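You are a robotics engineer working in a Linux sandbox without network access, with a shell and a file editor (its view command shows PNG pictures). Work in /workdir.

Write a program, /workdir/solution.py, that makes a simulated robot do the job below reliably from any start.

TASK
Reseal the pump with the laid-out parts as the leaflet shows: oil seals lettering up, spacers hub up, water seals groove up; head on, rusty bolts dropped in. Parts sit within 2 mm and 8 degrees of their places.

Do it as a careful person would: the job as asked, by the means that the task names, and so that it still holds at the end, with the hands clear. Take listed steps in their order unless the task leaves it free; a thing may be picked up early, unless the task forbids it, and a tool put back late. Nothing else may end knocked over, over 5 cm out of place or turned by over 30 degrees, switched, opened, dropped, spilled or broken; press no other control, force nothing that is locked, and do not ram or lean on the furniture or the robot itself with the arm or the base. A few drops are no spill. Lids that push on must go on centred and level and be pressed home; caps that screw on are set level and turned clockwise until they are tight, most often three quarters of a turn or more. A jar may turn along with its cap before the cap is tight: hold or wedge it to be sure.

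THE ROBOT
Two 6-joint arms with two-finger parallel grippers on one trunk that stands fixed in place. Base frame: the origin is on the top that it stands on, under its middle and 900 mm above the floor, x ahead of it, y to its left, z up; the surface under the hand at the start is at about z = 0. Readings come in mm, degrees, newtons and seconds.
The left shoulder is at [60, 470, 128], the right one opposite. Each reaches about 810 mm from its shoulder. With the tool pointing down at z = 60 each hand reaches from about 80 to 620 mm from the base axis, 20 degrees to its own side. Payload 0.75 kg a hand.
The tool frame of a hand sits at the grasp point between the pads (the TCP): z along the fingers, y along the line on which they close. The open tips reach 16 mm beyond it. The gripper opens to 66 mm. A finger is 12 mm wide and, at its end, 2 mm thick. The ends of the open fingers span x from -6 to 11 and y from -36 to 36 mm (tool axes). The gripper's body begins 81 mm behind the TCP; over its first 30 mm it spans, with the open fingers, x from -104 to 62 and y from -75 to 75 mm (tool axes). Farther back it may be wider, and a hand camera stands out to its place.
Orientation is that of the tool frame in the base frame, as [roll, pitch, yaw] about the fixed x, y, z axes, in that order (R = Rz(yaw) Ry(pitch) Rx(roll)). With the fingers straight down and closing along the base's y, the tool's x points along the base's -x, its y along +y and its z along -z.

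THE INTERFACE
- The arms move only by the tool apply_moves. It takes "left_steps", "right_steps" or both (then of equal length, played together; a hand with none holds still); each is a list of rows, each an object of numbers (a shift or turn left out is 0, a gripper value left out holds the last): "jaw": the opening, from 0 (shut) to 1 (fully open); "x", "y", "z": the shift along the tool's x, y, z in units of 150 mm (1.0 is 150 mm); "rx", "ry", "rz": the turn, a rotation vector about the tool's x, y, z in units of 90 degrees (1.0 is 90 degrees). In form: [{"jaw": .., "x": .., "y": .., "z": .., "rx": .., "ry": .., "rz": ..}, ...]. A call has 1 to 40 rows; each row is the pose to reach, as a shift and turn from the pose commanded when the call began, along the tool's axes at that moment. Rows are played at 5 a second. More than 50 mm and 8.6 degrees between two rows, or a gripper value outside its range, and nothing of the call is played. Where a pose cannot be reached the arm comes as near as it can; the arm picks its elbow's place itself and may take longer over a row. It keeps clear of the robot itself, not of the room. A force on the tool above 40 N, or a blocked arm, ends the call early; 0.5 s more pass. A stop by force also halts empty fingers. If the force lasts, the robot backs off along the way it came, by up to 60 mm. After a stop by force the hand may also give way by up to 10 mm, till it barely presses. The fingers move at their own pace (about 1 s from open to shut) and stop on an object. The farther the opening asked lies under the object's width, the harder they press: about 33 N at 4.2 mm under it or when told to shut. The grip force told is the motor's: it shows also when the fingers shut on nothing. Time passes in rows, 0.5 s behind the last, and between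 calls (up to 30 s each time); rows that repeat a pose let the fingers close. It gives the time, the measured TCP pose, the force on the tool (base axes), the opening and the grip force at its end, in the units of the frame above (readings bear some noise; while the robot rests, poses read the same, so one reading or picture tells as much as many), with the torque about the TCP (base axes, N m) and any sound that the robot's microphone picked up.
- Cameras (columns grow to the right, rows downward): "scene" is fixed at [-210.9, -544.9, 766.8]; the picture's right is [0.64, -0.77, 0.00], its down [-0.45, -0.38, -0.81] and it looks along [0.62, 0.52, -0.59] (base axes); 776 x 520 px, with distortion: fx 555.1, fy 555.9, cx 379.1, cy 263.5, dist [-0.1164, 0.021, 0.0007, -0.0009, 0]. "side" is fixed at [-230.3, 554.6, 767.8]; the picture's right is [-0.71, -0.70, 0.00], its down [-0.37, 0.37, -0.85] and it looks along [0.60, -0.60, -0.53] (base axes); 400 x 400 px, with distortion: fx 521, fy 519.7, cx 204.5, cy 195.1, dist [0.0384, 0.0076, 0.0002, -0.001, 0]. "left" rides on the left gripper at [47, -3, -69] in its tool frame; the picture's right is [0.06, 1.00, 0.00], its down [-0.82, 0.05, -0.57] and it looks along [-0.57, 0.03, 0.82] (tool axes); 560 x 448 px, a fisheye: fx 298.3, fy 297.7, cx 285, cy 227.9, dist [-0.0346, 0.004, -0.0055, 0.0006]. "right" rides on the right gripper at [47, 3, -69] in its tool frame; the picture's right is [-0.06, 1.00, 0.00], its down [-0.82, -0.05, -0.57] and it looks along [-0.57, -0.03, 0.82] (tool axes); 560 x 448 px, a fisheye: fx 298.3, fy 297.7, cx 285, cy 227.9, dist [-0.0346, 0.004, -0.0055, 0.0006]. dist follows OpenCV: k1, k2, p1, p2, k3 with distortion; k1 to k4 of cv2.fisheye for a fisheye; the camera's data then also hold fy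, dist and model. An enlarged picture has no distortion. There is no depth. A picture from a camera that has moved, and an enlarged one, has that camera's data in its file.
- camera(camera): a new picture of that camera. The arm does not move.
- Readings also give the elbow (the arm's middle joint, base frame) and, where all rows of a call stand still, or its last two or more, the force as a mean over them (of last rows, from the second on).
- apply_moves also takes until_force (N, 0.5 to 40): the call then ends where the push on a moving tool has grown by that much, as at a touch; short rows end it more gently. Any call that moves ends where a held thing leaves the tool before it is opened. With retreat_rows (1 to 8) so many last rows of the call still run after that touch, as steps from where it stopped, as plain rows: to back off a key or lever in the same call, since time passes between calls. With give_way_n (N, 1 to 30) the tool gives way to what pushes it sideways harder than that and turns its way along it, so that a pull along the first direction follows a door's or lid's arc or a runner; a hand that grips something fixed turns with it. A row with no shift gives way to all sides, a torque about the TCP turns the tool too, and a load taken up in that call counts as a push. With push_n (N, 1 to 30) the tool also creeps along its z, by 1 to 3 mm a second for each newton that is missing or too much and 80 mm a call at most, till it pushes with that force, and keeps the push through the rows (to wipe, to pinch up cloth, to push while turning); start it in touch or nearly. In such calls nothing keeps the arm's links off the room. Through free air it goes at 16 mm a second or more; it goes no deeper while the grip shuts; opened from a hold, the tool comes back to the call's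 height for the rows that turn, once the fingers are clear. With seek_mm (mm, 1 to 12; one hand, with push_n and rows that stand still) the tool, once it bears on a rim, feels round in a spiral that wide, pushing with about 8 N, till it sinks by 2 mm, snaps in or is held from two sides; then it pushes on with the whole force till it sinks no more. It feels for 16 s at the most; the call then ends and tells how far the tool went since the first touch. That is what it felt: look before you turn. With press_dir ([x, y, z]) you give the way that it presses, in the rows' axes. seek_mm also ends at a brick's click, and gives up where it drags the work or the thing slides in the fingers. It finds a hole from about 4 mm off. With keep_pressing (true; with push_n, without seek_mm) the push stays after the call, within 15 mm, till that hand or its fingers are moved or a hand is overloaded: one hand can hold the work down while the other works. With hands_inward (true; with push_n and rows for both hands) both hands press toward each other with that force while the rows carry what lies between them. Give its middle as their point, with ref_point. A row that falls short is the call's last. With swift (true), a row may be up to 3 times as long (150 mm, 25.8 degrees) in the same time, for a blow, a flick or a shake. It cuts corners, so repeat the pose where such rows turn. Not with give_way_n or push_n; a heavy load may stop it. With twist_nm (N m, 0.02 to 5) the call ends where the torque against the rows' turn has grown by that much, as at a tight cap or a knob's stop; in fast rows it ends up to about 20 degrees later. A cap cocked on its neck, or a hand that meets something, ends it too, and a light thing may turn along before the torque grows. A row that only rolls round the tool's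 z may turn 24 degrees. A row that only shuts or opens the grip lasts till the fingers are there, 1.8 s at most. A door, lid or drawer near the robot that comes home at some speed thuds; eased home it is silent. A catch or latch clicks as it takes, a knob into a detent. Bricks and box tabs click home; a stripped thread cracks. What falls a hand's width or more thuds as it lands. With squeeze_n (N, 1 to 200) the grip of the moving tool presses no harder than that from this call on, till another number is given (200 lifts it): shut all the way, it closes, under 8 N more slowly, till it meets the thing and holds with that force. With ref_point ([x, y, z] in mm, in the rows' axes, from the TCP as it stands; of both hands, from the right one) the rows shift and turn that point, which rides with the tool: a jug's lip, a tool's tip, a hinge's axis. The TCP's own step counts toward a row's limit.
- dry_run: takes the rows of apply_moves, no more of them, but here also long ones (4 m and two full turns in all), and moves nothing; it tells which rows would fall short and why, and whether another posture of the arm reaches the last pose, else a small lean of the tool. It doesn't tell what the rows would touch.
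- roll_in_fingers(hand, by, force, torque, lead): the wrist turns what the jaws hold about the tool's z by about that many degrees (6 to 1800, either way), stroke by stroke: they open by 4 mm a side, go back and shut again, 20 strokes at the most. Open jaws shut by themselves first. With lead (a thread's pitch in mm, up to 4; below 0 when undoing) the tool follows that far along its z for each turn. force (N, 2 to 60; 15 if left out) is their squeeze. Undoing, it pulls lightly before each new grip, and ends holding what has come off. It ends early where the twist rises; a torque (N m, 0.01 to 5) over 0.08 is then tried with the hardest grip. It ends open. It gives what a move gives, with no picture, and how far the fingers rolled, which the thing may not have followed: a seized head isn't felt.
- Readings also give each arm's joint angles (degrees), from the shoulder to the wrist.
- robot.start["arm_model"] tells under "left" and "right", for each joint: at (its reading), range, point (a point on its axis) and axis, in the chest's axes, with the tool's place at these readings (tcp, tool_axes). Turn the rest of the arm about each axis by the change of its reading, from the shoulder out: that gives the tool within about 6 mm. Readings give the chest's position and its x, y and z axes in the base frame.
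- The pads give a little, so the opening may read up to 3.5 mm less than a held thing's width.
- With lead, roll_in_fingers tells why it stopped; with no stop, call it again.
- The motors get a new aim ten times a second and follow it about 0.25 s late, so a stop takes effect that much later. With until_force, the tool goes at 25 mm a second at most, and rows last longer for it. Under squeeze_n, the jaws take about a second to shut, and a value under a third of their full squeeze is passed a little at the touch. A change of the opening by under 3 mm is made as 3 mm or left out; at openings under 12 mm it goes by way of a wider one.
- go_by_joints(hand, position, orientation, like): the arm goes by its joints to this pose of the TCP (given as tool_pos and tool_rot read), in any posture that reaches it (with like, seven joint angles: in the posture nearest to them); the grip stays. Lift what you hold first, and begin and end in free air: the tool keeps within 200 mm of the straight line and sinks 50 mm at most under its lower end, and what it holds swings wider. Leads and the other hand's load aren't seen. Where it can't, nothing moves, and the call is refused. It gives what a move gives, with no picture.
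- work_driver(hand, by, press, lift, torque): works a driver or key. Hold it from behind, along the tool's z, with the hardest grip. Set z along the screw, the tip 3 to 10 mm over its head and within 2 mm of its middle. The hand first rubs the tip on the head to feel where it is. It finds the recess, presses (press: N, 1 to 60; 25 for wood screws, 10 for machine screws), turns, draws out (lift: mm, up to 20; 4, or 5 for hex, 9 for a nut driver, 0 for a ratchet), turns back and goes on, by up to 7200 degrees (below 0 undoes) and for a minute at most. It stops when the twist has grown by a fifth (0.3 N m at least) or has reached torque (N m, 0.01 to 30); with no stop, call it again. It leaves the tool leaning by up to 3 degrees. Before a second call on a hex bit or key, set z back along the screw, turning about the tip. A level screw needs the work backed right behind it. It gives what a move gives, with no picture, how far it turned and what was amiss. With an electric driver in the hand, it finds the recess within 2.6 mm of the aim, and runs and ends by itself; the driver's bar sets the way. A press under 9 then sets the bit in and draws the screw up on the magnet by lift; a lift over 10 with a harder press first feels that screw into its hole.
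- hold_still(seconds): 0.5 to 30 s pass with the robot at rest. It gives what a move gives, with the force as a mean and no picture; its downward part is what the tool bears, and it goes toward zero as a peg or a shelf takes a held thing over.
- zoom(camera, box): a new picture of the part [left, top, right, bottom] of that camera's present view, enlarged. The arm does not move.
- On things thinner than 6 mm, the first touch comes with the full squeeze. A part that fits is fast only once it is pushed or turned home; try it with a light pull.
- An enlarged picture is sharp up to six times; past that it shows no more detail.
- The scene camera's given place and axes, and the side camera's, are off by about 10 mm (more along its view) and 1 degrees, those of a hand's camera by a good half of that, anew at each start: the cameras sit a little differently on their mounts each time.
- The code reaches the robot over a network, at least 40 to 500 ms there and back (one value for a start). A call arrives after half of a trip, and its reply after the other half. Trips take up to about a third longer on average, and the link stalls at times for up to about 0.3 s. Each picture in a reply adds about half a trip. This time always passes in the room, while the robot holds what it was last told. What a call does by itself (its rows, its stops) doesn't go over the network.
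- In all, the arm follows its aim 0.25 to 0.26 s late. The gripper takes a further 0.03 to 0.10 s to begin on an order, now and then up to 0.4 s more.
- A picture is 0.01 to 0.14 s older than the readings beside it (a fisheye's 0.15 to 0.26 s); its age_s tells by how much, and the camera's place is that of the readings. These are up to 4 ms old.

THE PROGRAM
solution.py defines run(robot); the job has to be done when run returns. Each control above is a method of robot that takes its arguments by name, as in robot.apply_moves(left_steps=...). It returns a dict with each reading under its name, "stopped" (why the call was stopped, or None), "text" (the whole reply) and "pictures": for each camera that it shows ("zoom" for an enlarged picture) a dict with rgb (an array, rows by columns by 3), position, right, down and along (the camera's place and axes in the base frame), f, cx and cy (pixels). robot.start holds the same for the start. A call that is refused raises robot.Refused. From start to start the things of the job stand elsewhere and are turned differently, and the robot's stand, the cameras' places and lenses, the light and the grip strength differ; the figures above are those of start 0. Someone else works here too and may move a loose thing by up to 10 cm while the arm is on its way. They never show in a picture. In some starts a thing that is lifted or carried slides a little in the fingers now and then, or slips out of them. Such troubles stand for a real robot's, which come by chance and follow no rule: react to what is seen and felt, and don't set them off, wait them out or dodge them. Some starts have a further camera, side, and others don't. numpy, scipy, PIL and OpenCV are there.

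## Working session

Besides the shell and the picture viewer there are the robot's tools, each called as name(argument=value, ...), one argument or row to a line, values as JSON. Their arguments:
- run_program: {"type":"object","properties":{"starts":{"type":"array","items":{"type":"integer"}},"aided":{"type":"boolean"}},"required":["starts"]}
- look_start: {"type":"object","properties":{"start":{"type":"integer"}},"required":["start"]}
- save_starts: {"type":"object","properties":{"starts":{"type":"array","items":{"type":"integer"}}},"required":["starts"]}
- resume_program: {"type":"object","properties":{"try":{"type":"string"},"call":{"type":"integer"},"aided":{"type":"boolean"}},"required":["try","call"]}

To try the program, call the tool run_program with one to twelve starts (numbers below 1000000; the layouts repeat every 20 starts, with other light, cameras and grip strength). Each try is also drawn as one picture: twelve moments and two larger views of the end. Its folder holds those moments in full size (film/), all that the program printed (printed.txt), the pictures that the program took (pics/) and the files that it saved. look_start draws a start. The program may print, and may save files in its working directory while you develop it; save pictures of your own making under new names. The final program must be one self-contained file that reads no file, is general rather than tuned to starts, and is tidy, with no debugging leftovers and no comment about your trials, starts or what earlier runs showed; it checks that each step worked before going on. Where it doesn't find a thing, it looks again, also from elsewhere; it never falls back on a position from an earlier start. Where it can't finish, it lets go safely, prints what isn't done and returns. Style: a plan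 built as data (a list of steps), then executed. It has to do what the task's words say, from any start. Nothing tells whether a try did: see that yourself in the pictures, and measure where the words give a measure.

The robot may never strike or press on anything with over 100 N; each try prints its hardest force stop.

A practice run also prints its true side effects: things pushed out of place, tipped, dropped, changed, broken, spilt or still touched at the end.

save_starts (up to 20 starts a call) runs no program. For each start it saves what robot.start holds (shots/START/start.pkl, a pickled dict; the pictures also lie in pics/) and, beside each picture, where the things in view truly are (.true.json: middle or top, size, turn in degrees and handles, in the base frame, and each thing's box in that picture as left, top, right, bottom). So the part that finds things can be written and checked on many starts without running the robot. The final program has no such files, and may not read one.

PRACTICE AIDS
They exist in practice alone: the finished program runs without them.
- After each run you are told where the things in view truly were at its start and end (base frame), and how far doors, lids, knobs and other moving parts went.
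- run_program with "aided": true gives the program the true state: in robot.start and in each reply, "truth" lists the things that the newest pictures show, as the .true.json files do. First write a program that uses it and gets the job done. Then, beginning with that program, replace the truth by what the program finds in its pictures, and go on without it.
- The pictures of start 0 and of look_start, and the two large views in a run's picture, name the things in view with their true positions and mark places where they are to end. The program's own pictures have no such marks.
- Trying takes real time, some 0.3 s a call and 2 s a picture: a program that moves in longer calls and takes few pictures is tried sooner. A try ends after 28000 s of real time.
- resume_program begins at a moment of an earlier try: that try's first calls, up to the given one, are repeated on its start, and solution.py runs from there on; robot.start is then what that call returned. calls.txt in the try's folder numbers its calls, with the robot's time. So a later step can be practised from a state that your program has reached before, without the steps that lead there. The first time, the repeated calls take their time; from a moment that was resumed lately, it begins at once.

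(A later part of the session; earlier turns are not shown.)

View /tmp/m.png

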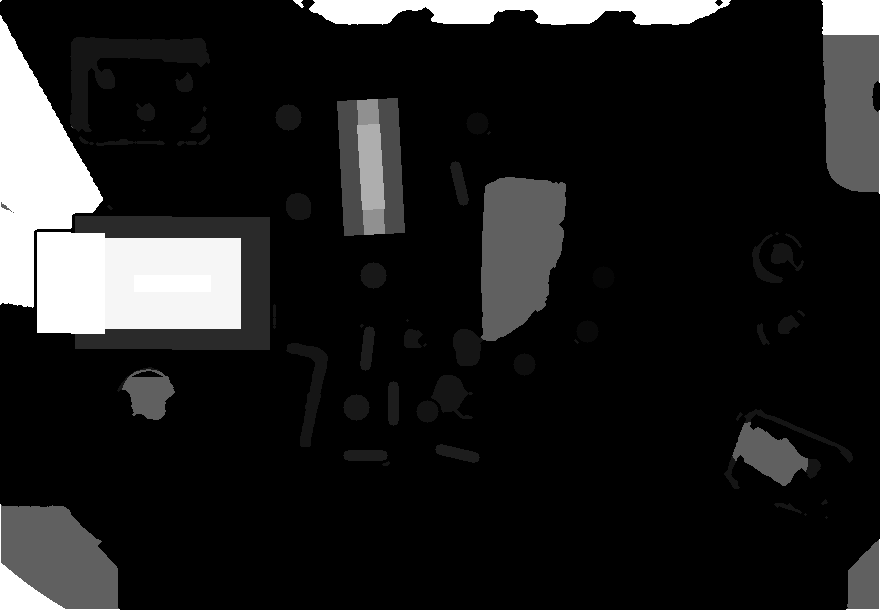

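```bash
cd /workdir; wc -l dev/src/*.py dev/*.py; cat dev/src/a_core.py
```

```text
   636 dev/src/a_core.py
   183 dev/src/b_edges.py
   135 dev/src/c_parts.py
   115 dev/src/d_map.py
   164 dev/src/e_see.py
   111 dev/src/f_bench.py
   182 dev/src/g_stock.py
   136 dev/src/h_handle.py
    78 dev/src/i_rings.py
   197 dev/src/j_head.py
    56 dev/src/k_bolts.py
     9 dev/src/z_plan.py
    64 dev/ba.py
   114 dev/devlib.py
    58 dev/exp1.py
    51 dev/exp2.py
    52 dev/exp3.py
    45 dev/exp3b.py
    57 dev/exp4.py
    40 dev/exp4b.py
    12 dev/exp5.py
    12 dev/exp6.py
    51 dev/exp7.py
    42 dev/exp8.py
    21 dev/fitshape.py
    12 dev/fr.py
    42 dev/gauge.py
    45 dev/geo.py
    45 dev/kfit.py
    21 dev/kin.py
    37 dev/lib0.py
    16 dev/mapdev.py
   170 dev/old_edges.py
    15 dev/pics.py
    11 dev/sub.py
    36 dev/t_hop.py
    25 dev/t_insp.py
    13 dev/t_map.py
  3109 total
import math
from functools import partial
from itertools import product

import cv2
import numpy as np
from scipy import ndimage
from scipy.spatial.transform import Rotation

UP = np.array([0.0, 0.0, 1.0])
EX, EY = np.eye(3)[:2]
HANDS = ("left", "right")


class Failed(Exception):
    """A step could not be done."""


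# ---------------------------------------------------------------- geometry

def vec(*values):
    return np.array(values, float)


def norm(v):
    return float(np.linalg.norm(v))


def unit(v):
    v = np.asarray(v, float)
    return v / (np.linalg.norm(v, axis=-1, keepdims=True) + 1e-12)


def turn(rotvec):
    """Rotation matrix of a rotation vector in degrees."""
    return cv2.Rodrigues(np.radians(np.asarray(rotvec, float)))[0]


def turn_of(rot):
    return np.degrees(Rotation.from_matrix(rot).as_rotvec())


def rot_y(deg):
    c, s = math.cos(math.radians(deg)), math.sin(math.radians(deg))
    return np.array([[c, 0, s], [0, 1, 0], [-s, 0, c]])


def rot_z(deg):
    c, s = math.cos(math.radians(deg)), math.sin(math.radians(deg))
    return np.array([[c, -s, 0], [s, c, 0], [0, 0, 1]])


def swing(a, b):
    """The least rotation that takes direction a to direction b."""
    axis = np.cross(unit(a), unit(b))
    return turn(unit(axis) * math.degrees(math.atan2(norm(axis), unit(a) @ unit(b))))


def angle_between(a, b):
    return math.degrees(math.acos(np.clip(unit(a) @ unit(b), -1, 1)))


def heading(v):
    return math.degrees(math.atan2(v[1], v[0]))


def wrap(deg):
    return (deg + 180) % 360 - 180


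def nearest_rotation(m):
    u, _, vt = np.linalg.svd(m)
    return u @ vt


def attitude(yaw, lean=0.0):
    """Fingers down, the camera looking toward yaw; a positive lean raises the camera."""
    return rot_z(yaw) @ rot_y(180 + lean)


class Pose:
    """A rigid transform."""

    def __init__(self, p, rot):
        self.p, self.rot = np.asarray(p, float), np.asarray(rot, float)

    def __matmul__(self, other):
        return Pose(self.p + self.rot @ other.p, self.rot @ other.rot)

    def __call__(self, points):
        return np.asarray(points, float) @ self.rot.T + self.p

    def inv(self):
        return Pose(-self.rot.T @ self.p, self.rot.T)

    def shifted(self, d):
        return Pose(self.p + d, self.rot)

    def toward(self, other, part):
        w = turn_of(self.rot.T @ other.rot)
        return Pose(self.p + part * (other.p - self.p), self.rot @ turn(part * w))


def pose_at(point, in_tool, rot):
    """The tool pose of this rotation that brings a point of the tool to a place."""
    return Pose(point - rot @ in_tool, rot)


class Kinematics:
    """An arm with a spherical wrist, its lengths taken from the robot's arm model."""

    JOINTS = [0, 1, 3, 4, 5, 6]

    def __init__(self, model, chest):
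        axes = unit(np.array(model["axis"])[self.JOINTS])
        points = np.array(model["point"])[self.JOINTS] + chest
        link = Pose(np.zeros(3), np.eye(3))
        zero_axes, zero_points = [], []
        for axis, point, at in zip(axes, points, np.array(model["at"])[self.JOINTS]):
            zero_axes.append(link.rot @ axis)
            zero_points.append(link(point))
            back = turn(-at * axis)
            link = link @ Pose(point - back @ point, back)
        self.sign = np.round(np.sum(zero_axes, axis=1))
        self.range = np.array(model["range"])[self.JOINTS]
        self.shoulder = zero_points[1]
        upper = zero_points[2] - self.shoulder
        self.upper = norm(upper)
        self.crank = math.degrees(math.atan2(upper[0], upper[2]))
        self.fore = norm(zero_points[4] - zero_points[2])
        self.hand = norm(link(np.array(model["tcp"]) + chest) - zero_points[4])

    def frames(self, q):
        """The elbow, the wrist and the tool's pose."""
        t = q * self.sign
        base = rot_z(t[0])
        elbow = self.shoulder + self.upper * (base @ rot_y(t[1] + self.crank))[:, 2]
        fore = base @ rot_y(t[1] + t[2])
        wrist = elbow + self.fore * fore[:, 2]
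        rot = fore @ rot_z(t[3]) @ rot_y(t[4]) @ rot_z(t[5])
        return elbow, wrist, Pose(wrist + self.hand * rot[:, 2], rot)

    def forward(self, q):
        return self.frames(q)[2]

    def inverse(self, pose, near=None):
        """Joint angles with the wrist bent down (or nearest to `near`); None out of reach."""
        w = pose.p - self.hand * pose.rot[:, 2] - self.shoulder
        bend = (w @ w - self.upper ** 2 - self.fore ** 2) / (2 * self.upper * self.fore)
        if abs(bend) > 1:
            if near is None:
                return None
            bend = np.sign(bend)
        bend = math.acos(bend)
        rise = math.atan2(math.hypot(w[0], w[1]), w[2]) - math.atan2(
            self.fore * math.sin(bend), self.upper + self.fore * math.cos(bend))
        t = [heading(w), math.degrees(rise) - self.crank, math.degrees(bend) + self.crank]
        m = (rot_z(t[0]) @ rot_y(t[1] + t[2])).T @ pose.rot
        t += [heading(m[:, 2]), math.degrees(math.acos(np.clip(m[2, 2], -1, 1))),
              heading((-m[2, 0], m[2, 1]))]
        q = np.array(t) * self.sign
        if near is None:
            return q
        other = q * [1, 1, 1, 1, -1, 1] + [0, 0, 0, 180, 0, 180]
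        options = [near + wrap(o - near) for o in (q, other)]
        return min(options, key=lambda o: np.abs(o - near).sum())

    def jacobian(self, q, in_tool):
        """Shift of a point of the tool (mm) and the tool's turn, per degree of each joint."""
        here = self.forward(q)
        columns = []
        for d in np.eye(6) * 0.01:
            there = self.forward(q + d)
            spin = there.rot @ here.rot.T
            columns.append(np.r_[there(in_tool) - here(in_tool),
                                 np.degrees([spin[2, 1], spin[0, 2], spin[1, 0]])] * 100)
        return np.array(columns).T


# ---------------------------------------------------------------- pictures

class Picture:
    """A hand camera's picture; its pose follows the arm's present calibration."""

    def __init__(self, data, arm):
        self.rgb = np.ascontiguousarray(data["rgb"])
        self.height, self.width = self.rgb.shape[:2]
        self.focal = vec(data["f"], data.get("fy", data["f"]))
        self.centre = vec(data["cx"], data["cy"])
        self.dist = np.array(data["dist"], float) if data.get("model") == "fisheye" else None
        axes = np.array([data["right"], data["down"], data["along"]], float).T
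        self.given = Pose(data["position"], nearest_rotation(axes))
        self.arm, self.jaw, self.tool_read = arm, arm.jaw, arm.read_pose()
        self.locate()

    def locate(self):
        self.q = self.arm.joints_of_camera(self.given, self.tool_read)
        self.tool = self.arm.true_pose(self.q)
        self.camera = self.tool @ self.arm.mount

    def stretch(self, angle):
        k, a = self.dist, angle * angle
        return 1 + a * (k[0] + a * (k[1] + a * (k[2] + a * k[3])))

    def pixels(self, local):
        """Pixels of points given in the camera's frame."""
        if self.dist is None:
            return self.centre + self.focal * local[..., :2] / np.maximum(local[..., 2:], 1e-6)
        r = np.hypot(local[..., 0], local[..., 1]) + 1e-12
        angle = np.minimum(np.arctan2(r, local[..., 2]), 1.25)
        return self.centre + self.focal * local[..., :2] * (angle * self.stretch(angle) / r)[..., None]

    def project(self, points):
        return self.pixels((np.asarray(points, float) - self.camera.p) @ self.camera.rot)

    def rays(self, uv):
        """Directions of pixels in the camera's frame."""
        xy = (np.asarray(uv, float) - self.centre) / self.focal
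        if self.dist is None:
            return unit(np.concatenate([xy, np.ones_like(xy[..., :1])], -1))
        r = np.linalg.norm(xy, axis=-1, keepdims=True) + 1e-12
        angle = r
        for _ in range(8):
            angle = r / self.stretch(np.minimum(angle, 1.25))
        return np.concatenate([xy / r * np.sin(angle), np.cos(angle)], -1)

    def on_level(self, uv, z):
        d = self.rays(uv) @ self.camera.rot.T
        return self.camera.p + d * ((z - self.camera.p[2]) / d[..., 2])[..., None]

    def shows(self, uv, margin=0):
        inside = ((uv[..., 0] >= margin) & (uv[..., 0] <= self.width - 1 - margin)
                  & (uv[..., 1] >= margin) & (uv[..., 1] <= self.height - 1 - margin))
        if self.dist is None:
            return inside
        return inside & (np.linalg.norm((uv - self.centre) / self.focal, axis=-1) < 0.93)

    def sample(self, image, uv):
        """Values of an image of this picture's size at a 2-D array of pixels."""
        uv = uv.astype(np.float32)
        return cv2.remap(image, uv[..., 0], uv[..., 1], cv2.INTER_LINEAR,
                         borderMode=cv2.BORDER_REPLICATE)

    def gray(self):
        return cv2.cvtColor(self.rgb.astype(np.float32), cv2.COLOR_RGB2GRAY)


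# ---------------------------------------------------------------- the arm

OPEN = 66.0
TIP = vec(2.8, 0, 16)  # the middle of the fingers' ends, in the tool's frame
WAIST, SHOULDER, ELBOW, FOREARM, WRIST, ROLL = range(6)
STIFFNESS = vec(0.75, 3.6, 3.8, 1.0, 1.5, 0.5)  # N m a degree


class Arm:
    """One arm: its calibration, its commanded pose and its moves, all in true coordinates."""

    def __init__(self, robot, hand):
        start = robot.start
        self.robot, self.hand, self.side = robot, hand, 1 if hand == "left" else -1
        self.kin = Kinematics(start["arm_model"][hand], np.array(start["chest position"]))
        self.reading = start
        self.q = np.array(start[hand + "_joint angles"])[Kinematics.JOINTS]
        self.note(start)
        self.command, self.load = self.read_pose(), 0.0
        self.offset = np.zeros(6)
        camera = start["pictures"][hand]
        axes = nearest_rotation(np.array([camera["right"], camera["down"], camera["along"]]).T)
        self.given_mount = self.read_pose().inv() @ Pose(camera["position"], axes)
        self.given_bias = np.zeros(3)
        self.mount = self.given_mount
        self.lens = Picture(camera, self)

    def read_pose(self):
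        rot = Rotation.from_euler("xyz", self.reading[self.hand + "_tool_rot"], degrees=True)
        return Pose(self.reading[self.hand + "_tool_pos"], rot.as_matrix())

    def note(self, reading):
        self.reading = reading
        self.jaw = reading[self.hand + "_gripper_width"]
        near = np.array(reading[self.hand + "_joint angles"])[Kinematics.JOINTS]
        self.q = self.kin.inverse(self.read_pose(), near)

    def joints_of_camera(self, given, tool_read):
        pose = given.shifted(-self.given_bias) @ self.given_mount.inv()
        return self.kin.inverse(pose, self.kin.inverse(tool_read, self.q))

    def true_pose(self, q=None):
        return self.kin.forward((self.q if q is None else q) + self.offset)

    def joints(self, pose, near=None):
        """Joint readings at which the tool truly has this pose."""
        q = self.kin.inverse(pose, None if near is None else near + self.offset)
        return None if q is None else q - self.offset

    def margin(self, q):
        """Degrees that this posture keeps from the joints' limits and from singular postures."""
        if q is None:
            return -99.0
        limits = min((q - self.kin.range[:, 0]).min(), (self.kin.range[:, 1] - q).min())
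        return min(limits, q[2] - self.kin.crank - 10, abs(q[4]) - 12)

    def strain(self, q):
        """How ill a posture suits fine work; infinite if it cannot be taken."""
        if self.margin(q) < 3 or q[ELBOW] < 42:
            return math.inf
        return (max(0, 62 - q[ELBOW]) + 0.4 * max(0, abs(q[FOREARM]) - 55) + max(0, 30 - q[WRIST])
                + 0.1 * max(0, abs(q[ROLL]) - 90) + 0.3 * max(0, q[WRIST] - 110))

    def look(self):
        data = self.robot.camera(camera=self.hand)["pictures"][self.hand]
        return self.seen(data)

    def zoom(self, points, margin=0.0):
        """An enlarged picture round these points."""
        points = np.atleast_2d(points)
        camera = self.true_pose() @ self.mount
        uv = self.lens.pixels(camera.inv()(points))
        pad = margin * self.lens.focal[0] / norm(points.mean(0) - camera.p)
        half = min(max((uv.max(0) - uv.min(0)).max() / 2 + pad, 42), 200)
        size = vec(self.lens.width, self.lens.height)
        middle = np.clip((uv.max(0) + uv.min(0)) / 2, half, size - half)
        box = [int(round(v)) for v in np.r_[middle - half, middle + half]]
        return self.seen(self.robot.zoom(camera=self.hand, box=box)["pictures"]["zoom"])

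    def seen(self, data):
        picture = Picture(data, self)
        self.q = picture.q
        return picture

    def play(self, poses, jaws, **options):
        """Send commanded poses as rows, in as few calls as the limits allow; gives why it stopped."""
        queue, last = [], self.command
        for pose, jaw in zip(poses, jaws):
            count = math.ceil(max(norm(pose.p - last.p) / 48, norm(turn_of(last.rot.T @ pose.rot)) / 8, 1))
            queue += [(last.toward(pose, (k + 1) / count), jaw) for k in range(count)]
            last = pose
        stopped = None
        while queue and not stopped:
            rows = []
            for pose, jaw in queue[:40]:
                step = self.command.inv() @ pose
                spin = turn_of(step.rot)
                if norm(spin) > 150:
                    break
                row = dict(zip(("x", "y", "z", "rx", "ry", "rz"),
                               map(float, np.r_[step.p / 150, spin / 90])))
                if jaw is not None:
                    row["jaw"] = float(np.clip(jaw / OPEN, 0, 1))
                rows.append(row)
            self.note(self.robot.apply_moves(**{self.hand + "_steps": rows}, **options))
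            self.command, queue = queue[len(rows) - 1][0], queue[len(rows):]
            stopped = self.reading["stopped"] or ("out of reach" in self.reading["text"] and "out of reach")
        if stopped:
            self.take_command()
        return stopped

    def droop(self, q):
        """How far each joint hangs behind its command by gravity, and trails it by friction."""
        elbow, wrist, tool = self.kin.frames(q)
        t = q * self.kin.sign
        fore = rot_z(t[0]) @ rot_y(t[1] + t[2])
        out = (elbow - self.kin.shoulder) @ rot_z(t[0])[:, 0] / self.kin.upper
        lever = np.cross(UP, tool.rot[:, 2])
        roll, pitch = lever @ fore[:, 2], lever @ (fore @ rot_z(t[3]))[:, 1]
        sag = vec(0, -0.56 - 0.84 * out, -0.48, 0.37 * roll, -0.18 * pitch, 0)
        friction = vec(0.14, 0.5 + 0.48 * abs(out), 0.38, 0.13, 0.16, 0.1)
        if self.load:
            extra = self.load * self.kin.jacobian(q, TIP)[2] * 57.3 / 1000 / STIFFNESS
            sag, friction = sag + extra, friction + 0.3 * np.abs(extra)
        return sag, friction

    def take_command(self):
        """Give an absolute command for the present posture, so that the commanded pose is known."""
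        pose = self.kin.forward(self.q + self.droop(self.q)[0])
        angles = Rotation.from_matrix(pose.rot).as_euler("xyz", degrees=True)
        try:
            self.note(self.robot.go_by_joints(hand=self.hand, position=pose.p.tolist(), orientation=angles.tolist(),
                                              like=self.reading[self.hand + "_joint angles"]))
        except self.robot.Refused:
            pass
        self.command = pose

    def steps(self, start, goal, pace, straight):
        """Joint angles from start to goal, along a line in space or in the joints."""
        a, b = self.kin.forward(start), self.kin.forward(goal)
        count = max(1, math.ceil(norm(b.p - a.p) / pace))
        while True:
            path = [start]
            for k in range(1, count + 1):
                q = start + (goal - start) * k / count
                path.append(self.kin.inverse(a.toward(b, k / count), q) if straight else q)
            poses = [self.kin.forward(q) for q in path]
            most = max(max(norm(v.p - u.p) / pace, norm(turn_of(u.rot.T @ v.rot)) / 5)
                       for u, v in zip(poses, poses[1:]))
            if most <= 1.001:
                return path[1:]
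            count = math.ceil(count * most)

    def follow(self, legs, jaw=None, rest=1, **options):
        """Go through legs of (joint angles, mm a row, straight), leading each joint by its friction."""
        path, commands = [self.q], []
        for goal, pace, straight in legs:
            path += self.steps(path[-1], goal, pace, straight)
        for before, q in zip(path, path[1:]):
            sag, friction = self.droop(q)
            commands.append(self.kin.forward(q + sag + friction * np.clip((q - before) / 0.03, -1, 1)))
        commands += commands[-1:] * rest
        return self.play(commands, [jaw] * len(commands), **options)

    def move(self, *poses, pace=25.0, **options):
        """Go in straight lines through true poses."""
        legs, q = [], self.q
        for pose in poses:
            q = self.joints(pose, q)
            legs.append((q, pace, True))
        return self.follow(legs, **options)

    def route(self, goal, height, pace=35.0):
        """Legs that rise, swing over at this height of the fingertips, and come down to a true pose."""
        legs = []
        for pose, near in ((self.true_pose(), self.q), (goal, None)):
            rise = max(0.0, height - pose(TIP)[2])
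            while rise > 5 and self.margin(self.joints(pose.shifted(rise * UP))) < 0:
                rise -= 5
            legs.append((self.joints(pose.shifted(rise * UP), near), pace, near is not None))
        return legs + [(self.joints(goal), pace * 0.6, True)]

    def travel(self, goal, height, **options):
        return self.follow(self.route(goal, height), **options)

    def grip(self, width, **options):
        rest = self.kin.forward(self.q + self.droop(self.q)[0])
        return self.play([rest] * 3, [None, width, width], **options)

    def lacking(self, point, target):
        """Turns of shoulder, forearm and wrist that bring a point of the tool to a target, and their mm."""
        joints, turns = [SHOULDER, FOREARM, WRIST], np.zeros(6)
        slopes = self.kin.jacobian(self.q + self.offset, point)[:3]
        for _ in range(2):
            turns[joints] += np.linalg.solve(slopes[:, joints], target - self.true_pose(self.q + turns)(point))
        return turns, turns * np.linalg.norm(slopes, axis=0), slopes

    def above(self, pose, height):
        """Joint angles from which the shoulder alone lowers the tool by this height to a pose."""
        q = self.joints(pose, self.q)
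        q[SHOULDER] += height / self.kin.jacobian(q, TIP)[2, SHOULDER]
        return q

    def align(self, point, target, within, tries=14):
        """Aim the wrist so that the shoulder alone will lower a point of the tool onto a target.

        The joints stick and slip, so each try backs off by a degree and lands anew.
        """
        for _ in range(tries):
            turns, miss, slopes = self.lacking(point, target)
            if math.hypot(miss[FOREARM], miss[WRIST]) < within:
                return True
            wanted = np.isin(np.arange(6), (FOREARM, WRIST)) & (np.abs(miss) > 0.6 * within)
            goal = self.q + wanted * turns
            back = goal + wanted * np.where(slopes[2] > -0.3, 0.8, -0.8)
            self.follow([(back, 25, False), (goal, 2, False)])
        return False

    def lower(self, point, z, pace=3.0, **options):
        """Bring a point of the tool to a level by the shoulder alone."""
        goal = self.q.copy()
        goal[SHOULDER] += (z - self.true_pose()(point)[2]) / self.kin.jacobian(self.q, point)[2, SHOULDER]
        return self.follow([(goal, pace, False)], **options)


# ---------------------------------------------------------------- self-calibration

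def skew(v):
    return np.cross(np.eye(3), v[..., None, :])


def find_features(picture):
    gray = (255 * (picture.gray() / 255) ** 0.6).astype(np.uint8)
    gray = cv2.resize(gray, None, fx=2, fy=2, interpolation=cv2.INTER_CUBIC)
    sift = cv2.SIFT_create(nfeatures=1500, contrastThreshold=0.012)
    keys, codes = sift.detectAndCompute(gray, cv2.resize(picture.arm.open_view, None, fx=2, fy=2))
    uv = (np.array([k.pt for k in keys]) + 0.25) / 2 - 0.5
    return picture.rays(uv), np.sqrt(codes / codes.sum(1, keepdims=True))


def feature_tracks(pictures):
    """Lists of (picture index, ray) that show one and the same spot of the room."""
    features = [find_features(p) for p in pictures]
    parent = {}

    def root(key):
        while parent.setdefault(key, key) != key:
            key = parent[key]
        return key

    for i, (rays_i, codes_i) in enumerate(features):
        for j, (rays_j, codes_j) in enumerate(features[:i]):
            likeness = codes_i @ codes_j.T
            best = likeness.argmax(1)
            top = np.sqrt(np.maximum(1 - np.partition(likeness, -2, axis=1)[:, -2:], 0))
            a = np.flatnonzero(top[:, 1] < 0.78 * top[:, 0])
            b = best[a]
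            one, two = pictures[i].camera, pictures[j].camera
            plane = unit(np.cross(two.p - one.p, rays_i[a] @ one.rot.T))
            fits = np.abs(np.sum(plane * (rays_j[b] @ two.rot.T), 1)) < 0.22
            a, b = a[fits], b[fits]
            if len(a) < 14:
                continue
            _, inlier = cv2.findEssentialMat(
                rays_i[a, :2] / rays_i[a, 2:], rays_j[b, :2] / rays_j[b, 2:], np.eye(3),
                cv2.RANSAC, 0.999, 0.003)
            if inlier is not None and inlier.sum() >= 14:
                for k in np.flatnonzero(inlier):
                    parent[root((i, a[k]))] = root((j, b[k]))
    groups = {}
    for key in list(parent):
        groups.setdefault(root(key), []).append(key)
    return [[(i, features[i][0][k]) for i, k in group] for group in groups.values()
            if len(group) >= 3 and len({i for i, _ in group}) == len(group)]


def crossing(origins, directions):
    """The point nearest to some rays, and how well they fix it."""
    across = np.eye(3) - directions[:, :, None] * directions[:, None, :]
    total = across.sum(0) + 1e-9 * np.eye(3)
    return np.linalg.solve(total, np.einsum("nij,nj->i", across, origins)), np.linalg.eigvalsh(total)[0]


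def open_view(pictures):
    """The part of a hand camera's pictures that its own dark fingers leave free."""
    bright = np.percentile([p.gray() for p in pictures], 85, axis=0)
    return cv2.erode(np.uint8(bright > 0.4 * np.percentile(bright, 80)), np.ones((11, 11)))


def fit_given_mount(arm, pictures):
    """How the camera's given place relates to the tool's reading."""
    rots = [p.tool_read.rot.T @ p.given.rot for p in pictures]
    rows = [np.c_[p.tool_read.rot, np.eye(3)] for p in pictures] + [0.2 * np.eye(6)[3:]]
    gaps = [p.given.p - p.tool_read.p for p in pictures] + [np.zeros(3)]
    x = np.linalg.lstsq(np.vstack(rows), np.concatenate(gaps), rcond=None)[0]
    arm.given_mount, arm.given_bias = Pose(x[:3], nearest_rotation(np.mean(rots, 0))), x[3:]
    arm.mount = arm.given_mount


def calibrate(arms, pictures):
    """Bundle adjustment of the joints' zero errors and the cameras' mounts; gives the spots."""
    for arm in arms:
        own = [p for p in pictures if p.arm is arm]
        arm.open_view = open_view(own)
        fit_given_mount(arm, own)
    for picture in pictures:
        picture.locate()
    tracks, spots = [], []
    for track in feature_tracks(pictures):
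        spot, strength = crossing(np.array([pictures[i].camera.p for i, _ in track]),
                                  np.array([pictures[i].camera.rot @ ray for i, ray in track]))
        if strength > 0.02:
            tracks.append(track)
            spots.append(spot)
    if len(tracks) < 60:
        raise Failed("too few features to calibrate the hand cameras")
    spots = np.array(spots)
    view = np.array([i for track in tracks for i, _ in track])
    spot = np.array([k for k, track in enumerate(tracks) for _ in track])
    ray = np.array([r for track in tracks for _, r in track])
    spread = np.r_[np.tile([2, 2, 2, 6, 2, 2, 6, 6, 8, 0.5, 0.5, 0.5], len(arms)),
                   np.tile([0.2, 0.2, 0.2, 0.03, 0.03, 0.03], len(pictures))]
    x = np.zeros(len(spread))
    first = 12 * len(arms)
    for scale in (30, 20, 10, 10, 5, 5, 3, 2, 1.5, 1, 1, 0.7, 0.7, 0.5, 0.5, 0.5, 0.5, 0.5):
        places, rots = [], []
        slopes = np.zeros((len(pictures), 6, len(x)))
        for i, picture in enumerate(pictures):
            k, arm, own = 12 * arms.index(picture.arm), picture.arm, slice(first + 6 * i, first + 6 * i + 6)
            places.append(picture.camera.p + x[own][:3])
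            rots.append(turn(x[own][3:]) @ picture.camera.rot)
            slopes[i, :, k:k + 6] = arm.kin.jacobian(picture.q + arm.offset, arm.mount.p)
            slopes[i, :3, k + 6:k + 9] = slopes[i, 3:, k + 9:k + 12] = picture.tool.rot
            slopes[i, :, own] = np.eye(6)
        to_spot = spots[spot] - np.array(places)[view]
        d, seen = unit(to_spot), np.einsum("nij,nj->ni", np.array(rots)[view], ray)
        error = 300 * (d - seen)
        miss = np.linalg.norm(error, axis=1)
        weight = 3 / np.sqrt(1 + (miss / scale) ** 2)[:, None, None]
        by_spot = (300 * weight * (np.eye(3) - d[:, :, None] * d[:, None, :])
                   / np.linalg.norm(to_spot, axis=1)[:, None, None])
        by_x = np.concatenate([-by_spot, np.radians(300) * weight * skew(seen)], 2) @ slopes[view]
        error = error[:, :, None] * weight
        own = np.tile(1e-5 * np.eye(3), (len(spots), 1, 1))
        mixed, pull = np.zeros((len(spots), 3, len(x))), np.zeros((len(spots), 3, 1))
        for total, term in ((own, by_spot), (mixed, by_x), (pull, error)):
            np.add.at(total, spot, by_spot.transpose(0, 2, 1) @ term)
        inverse = np.linalg.inv(own)
        flat, shared = by_x.reshape(-1, len(x)), mixed.reshape(-1, len(x))
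        step = np.linalg.solve(
            flat.T @ flat - shared.T @ (inverse @ mixed).reshape(-1, len(x)) + np.diag(spread ** -2),
            shared.T @ (inverse @ pull).ravel() - flat.T @ error.ravel() - x / spread ** 2)
        spots -= (inverse @ (pull + mixed @ step[:, None]))[:, :, 0]
        x += step
        for k, arm in enumerate(arms):
            part = x[12 * k:12 * k + 12]
            arm.offset = part[:6].copy()
            arm.mount = Pose(arm.given_mount.p + part[6:9], turn(part[9:]) @ arm.given_mount.rot)
        for picture in pictures:
            picture.locate()
    if np.median(miss) > 0.8:
        raise Failed("the hand cameras' pictures do not agree")
    good = np.bincount(spot, miss > 1, len(spots)) == 0
    return spots[good]


SURVEY = [  # x, y toward the hand's own side, z, yaw toward that side, lean, sideways lean
    (390, 240, 210, 0, 25, 0),
    (330, 130, 130, 50, 0, 0),
    (260, 120, 200, 20, 20, -15),
    (260, 20, 160, -60, 5, 0),
    (370, 60, 150, -110, -5, -10),
    (420, 20, 140, -45, -15, 0),
    (490, 120, 150, -20, -5, -10),
    (470, 200, 200, -80, 10, -15),
    (400, 200, 240, -130, 15, 10),
    (400, 160, 260, -30, -5, 20),
]


def survey_poses(arm, round_number):
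    dx, dy, dz, dyaw = ((0, 0, 0, 0), (-30, 40, 10, 15), (-15, 70, 25, -20))[round_number % 3]
    for x, y, z, yaw, lean, sideways in SURVEY:
        yield Pose((x + dx, arm.side * (y + dy), z + dz),
                   attitude(arm.side * (yaw + dyaw), lean) @ turn((arm.side * sideways, 0, 0)))


def park(arm):
    arm.travel(Pose((270, arm.side * 420, 240), attitude(-arm.side * 15)), 200)
```

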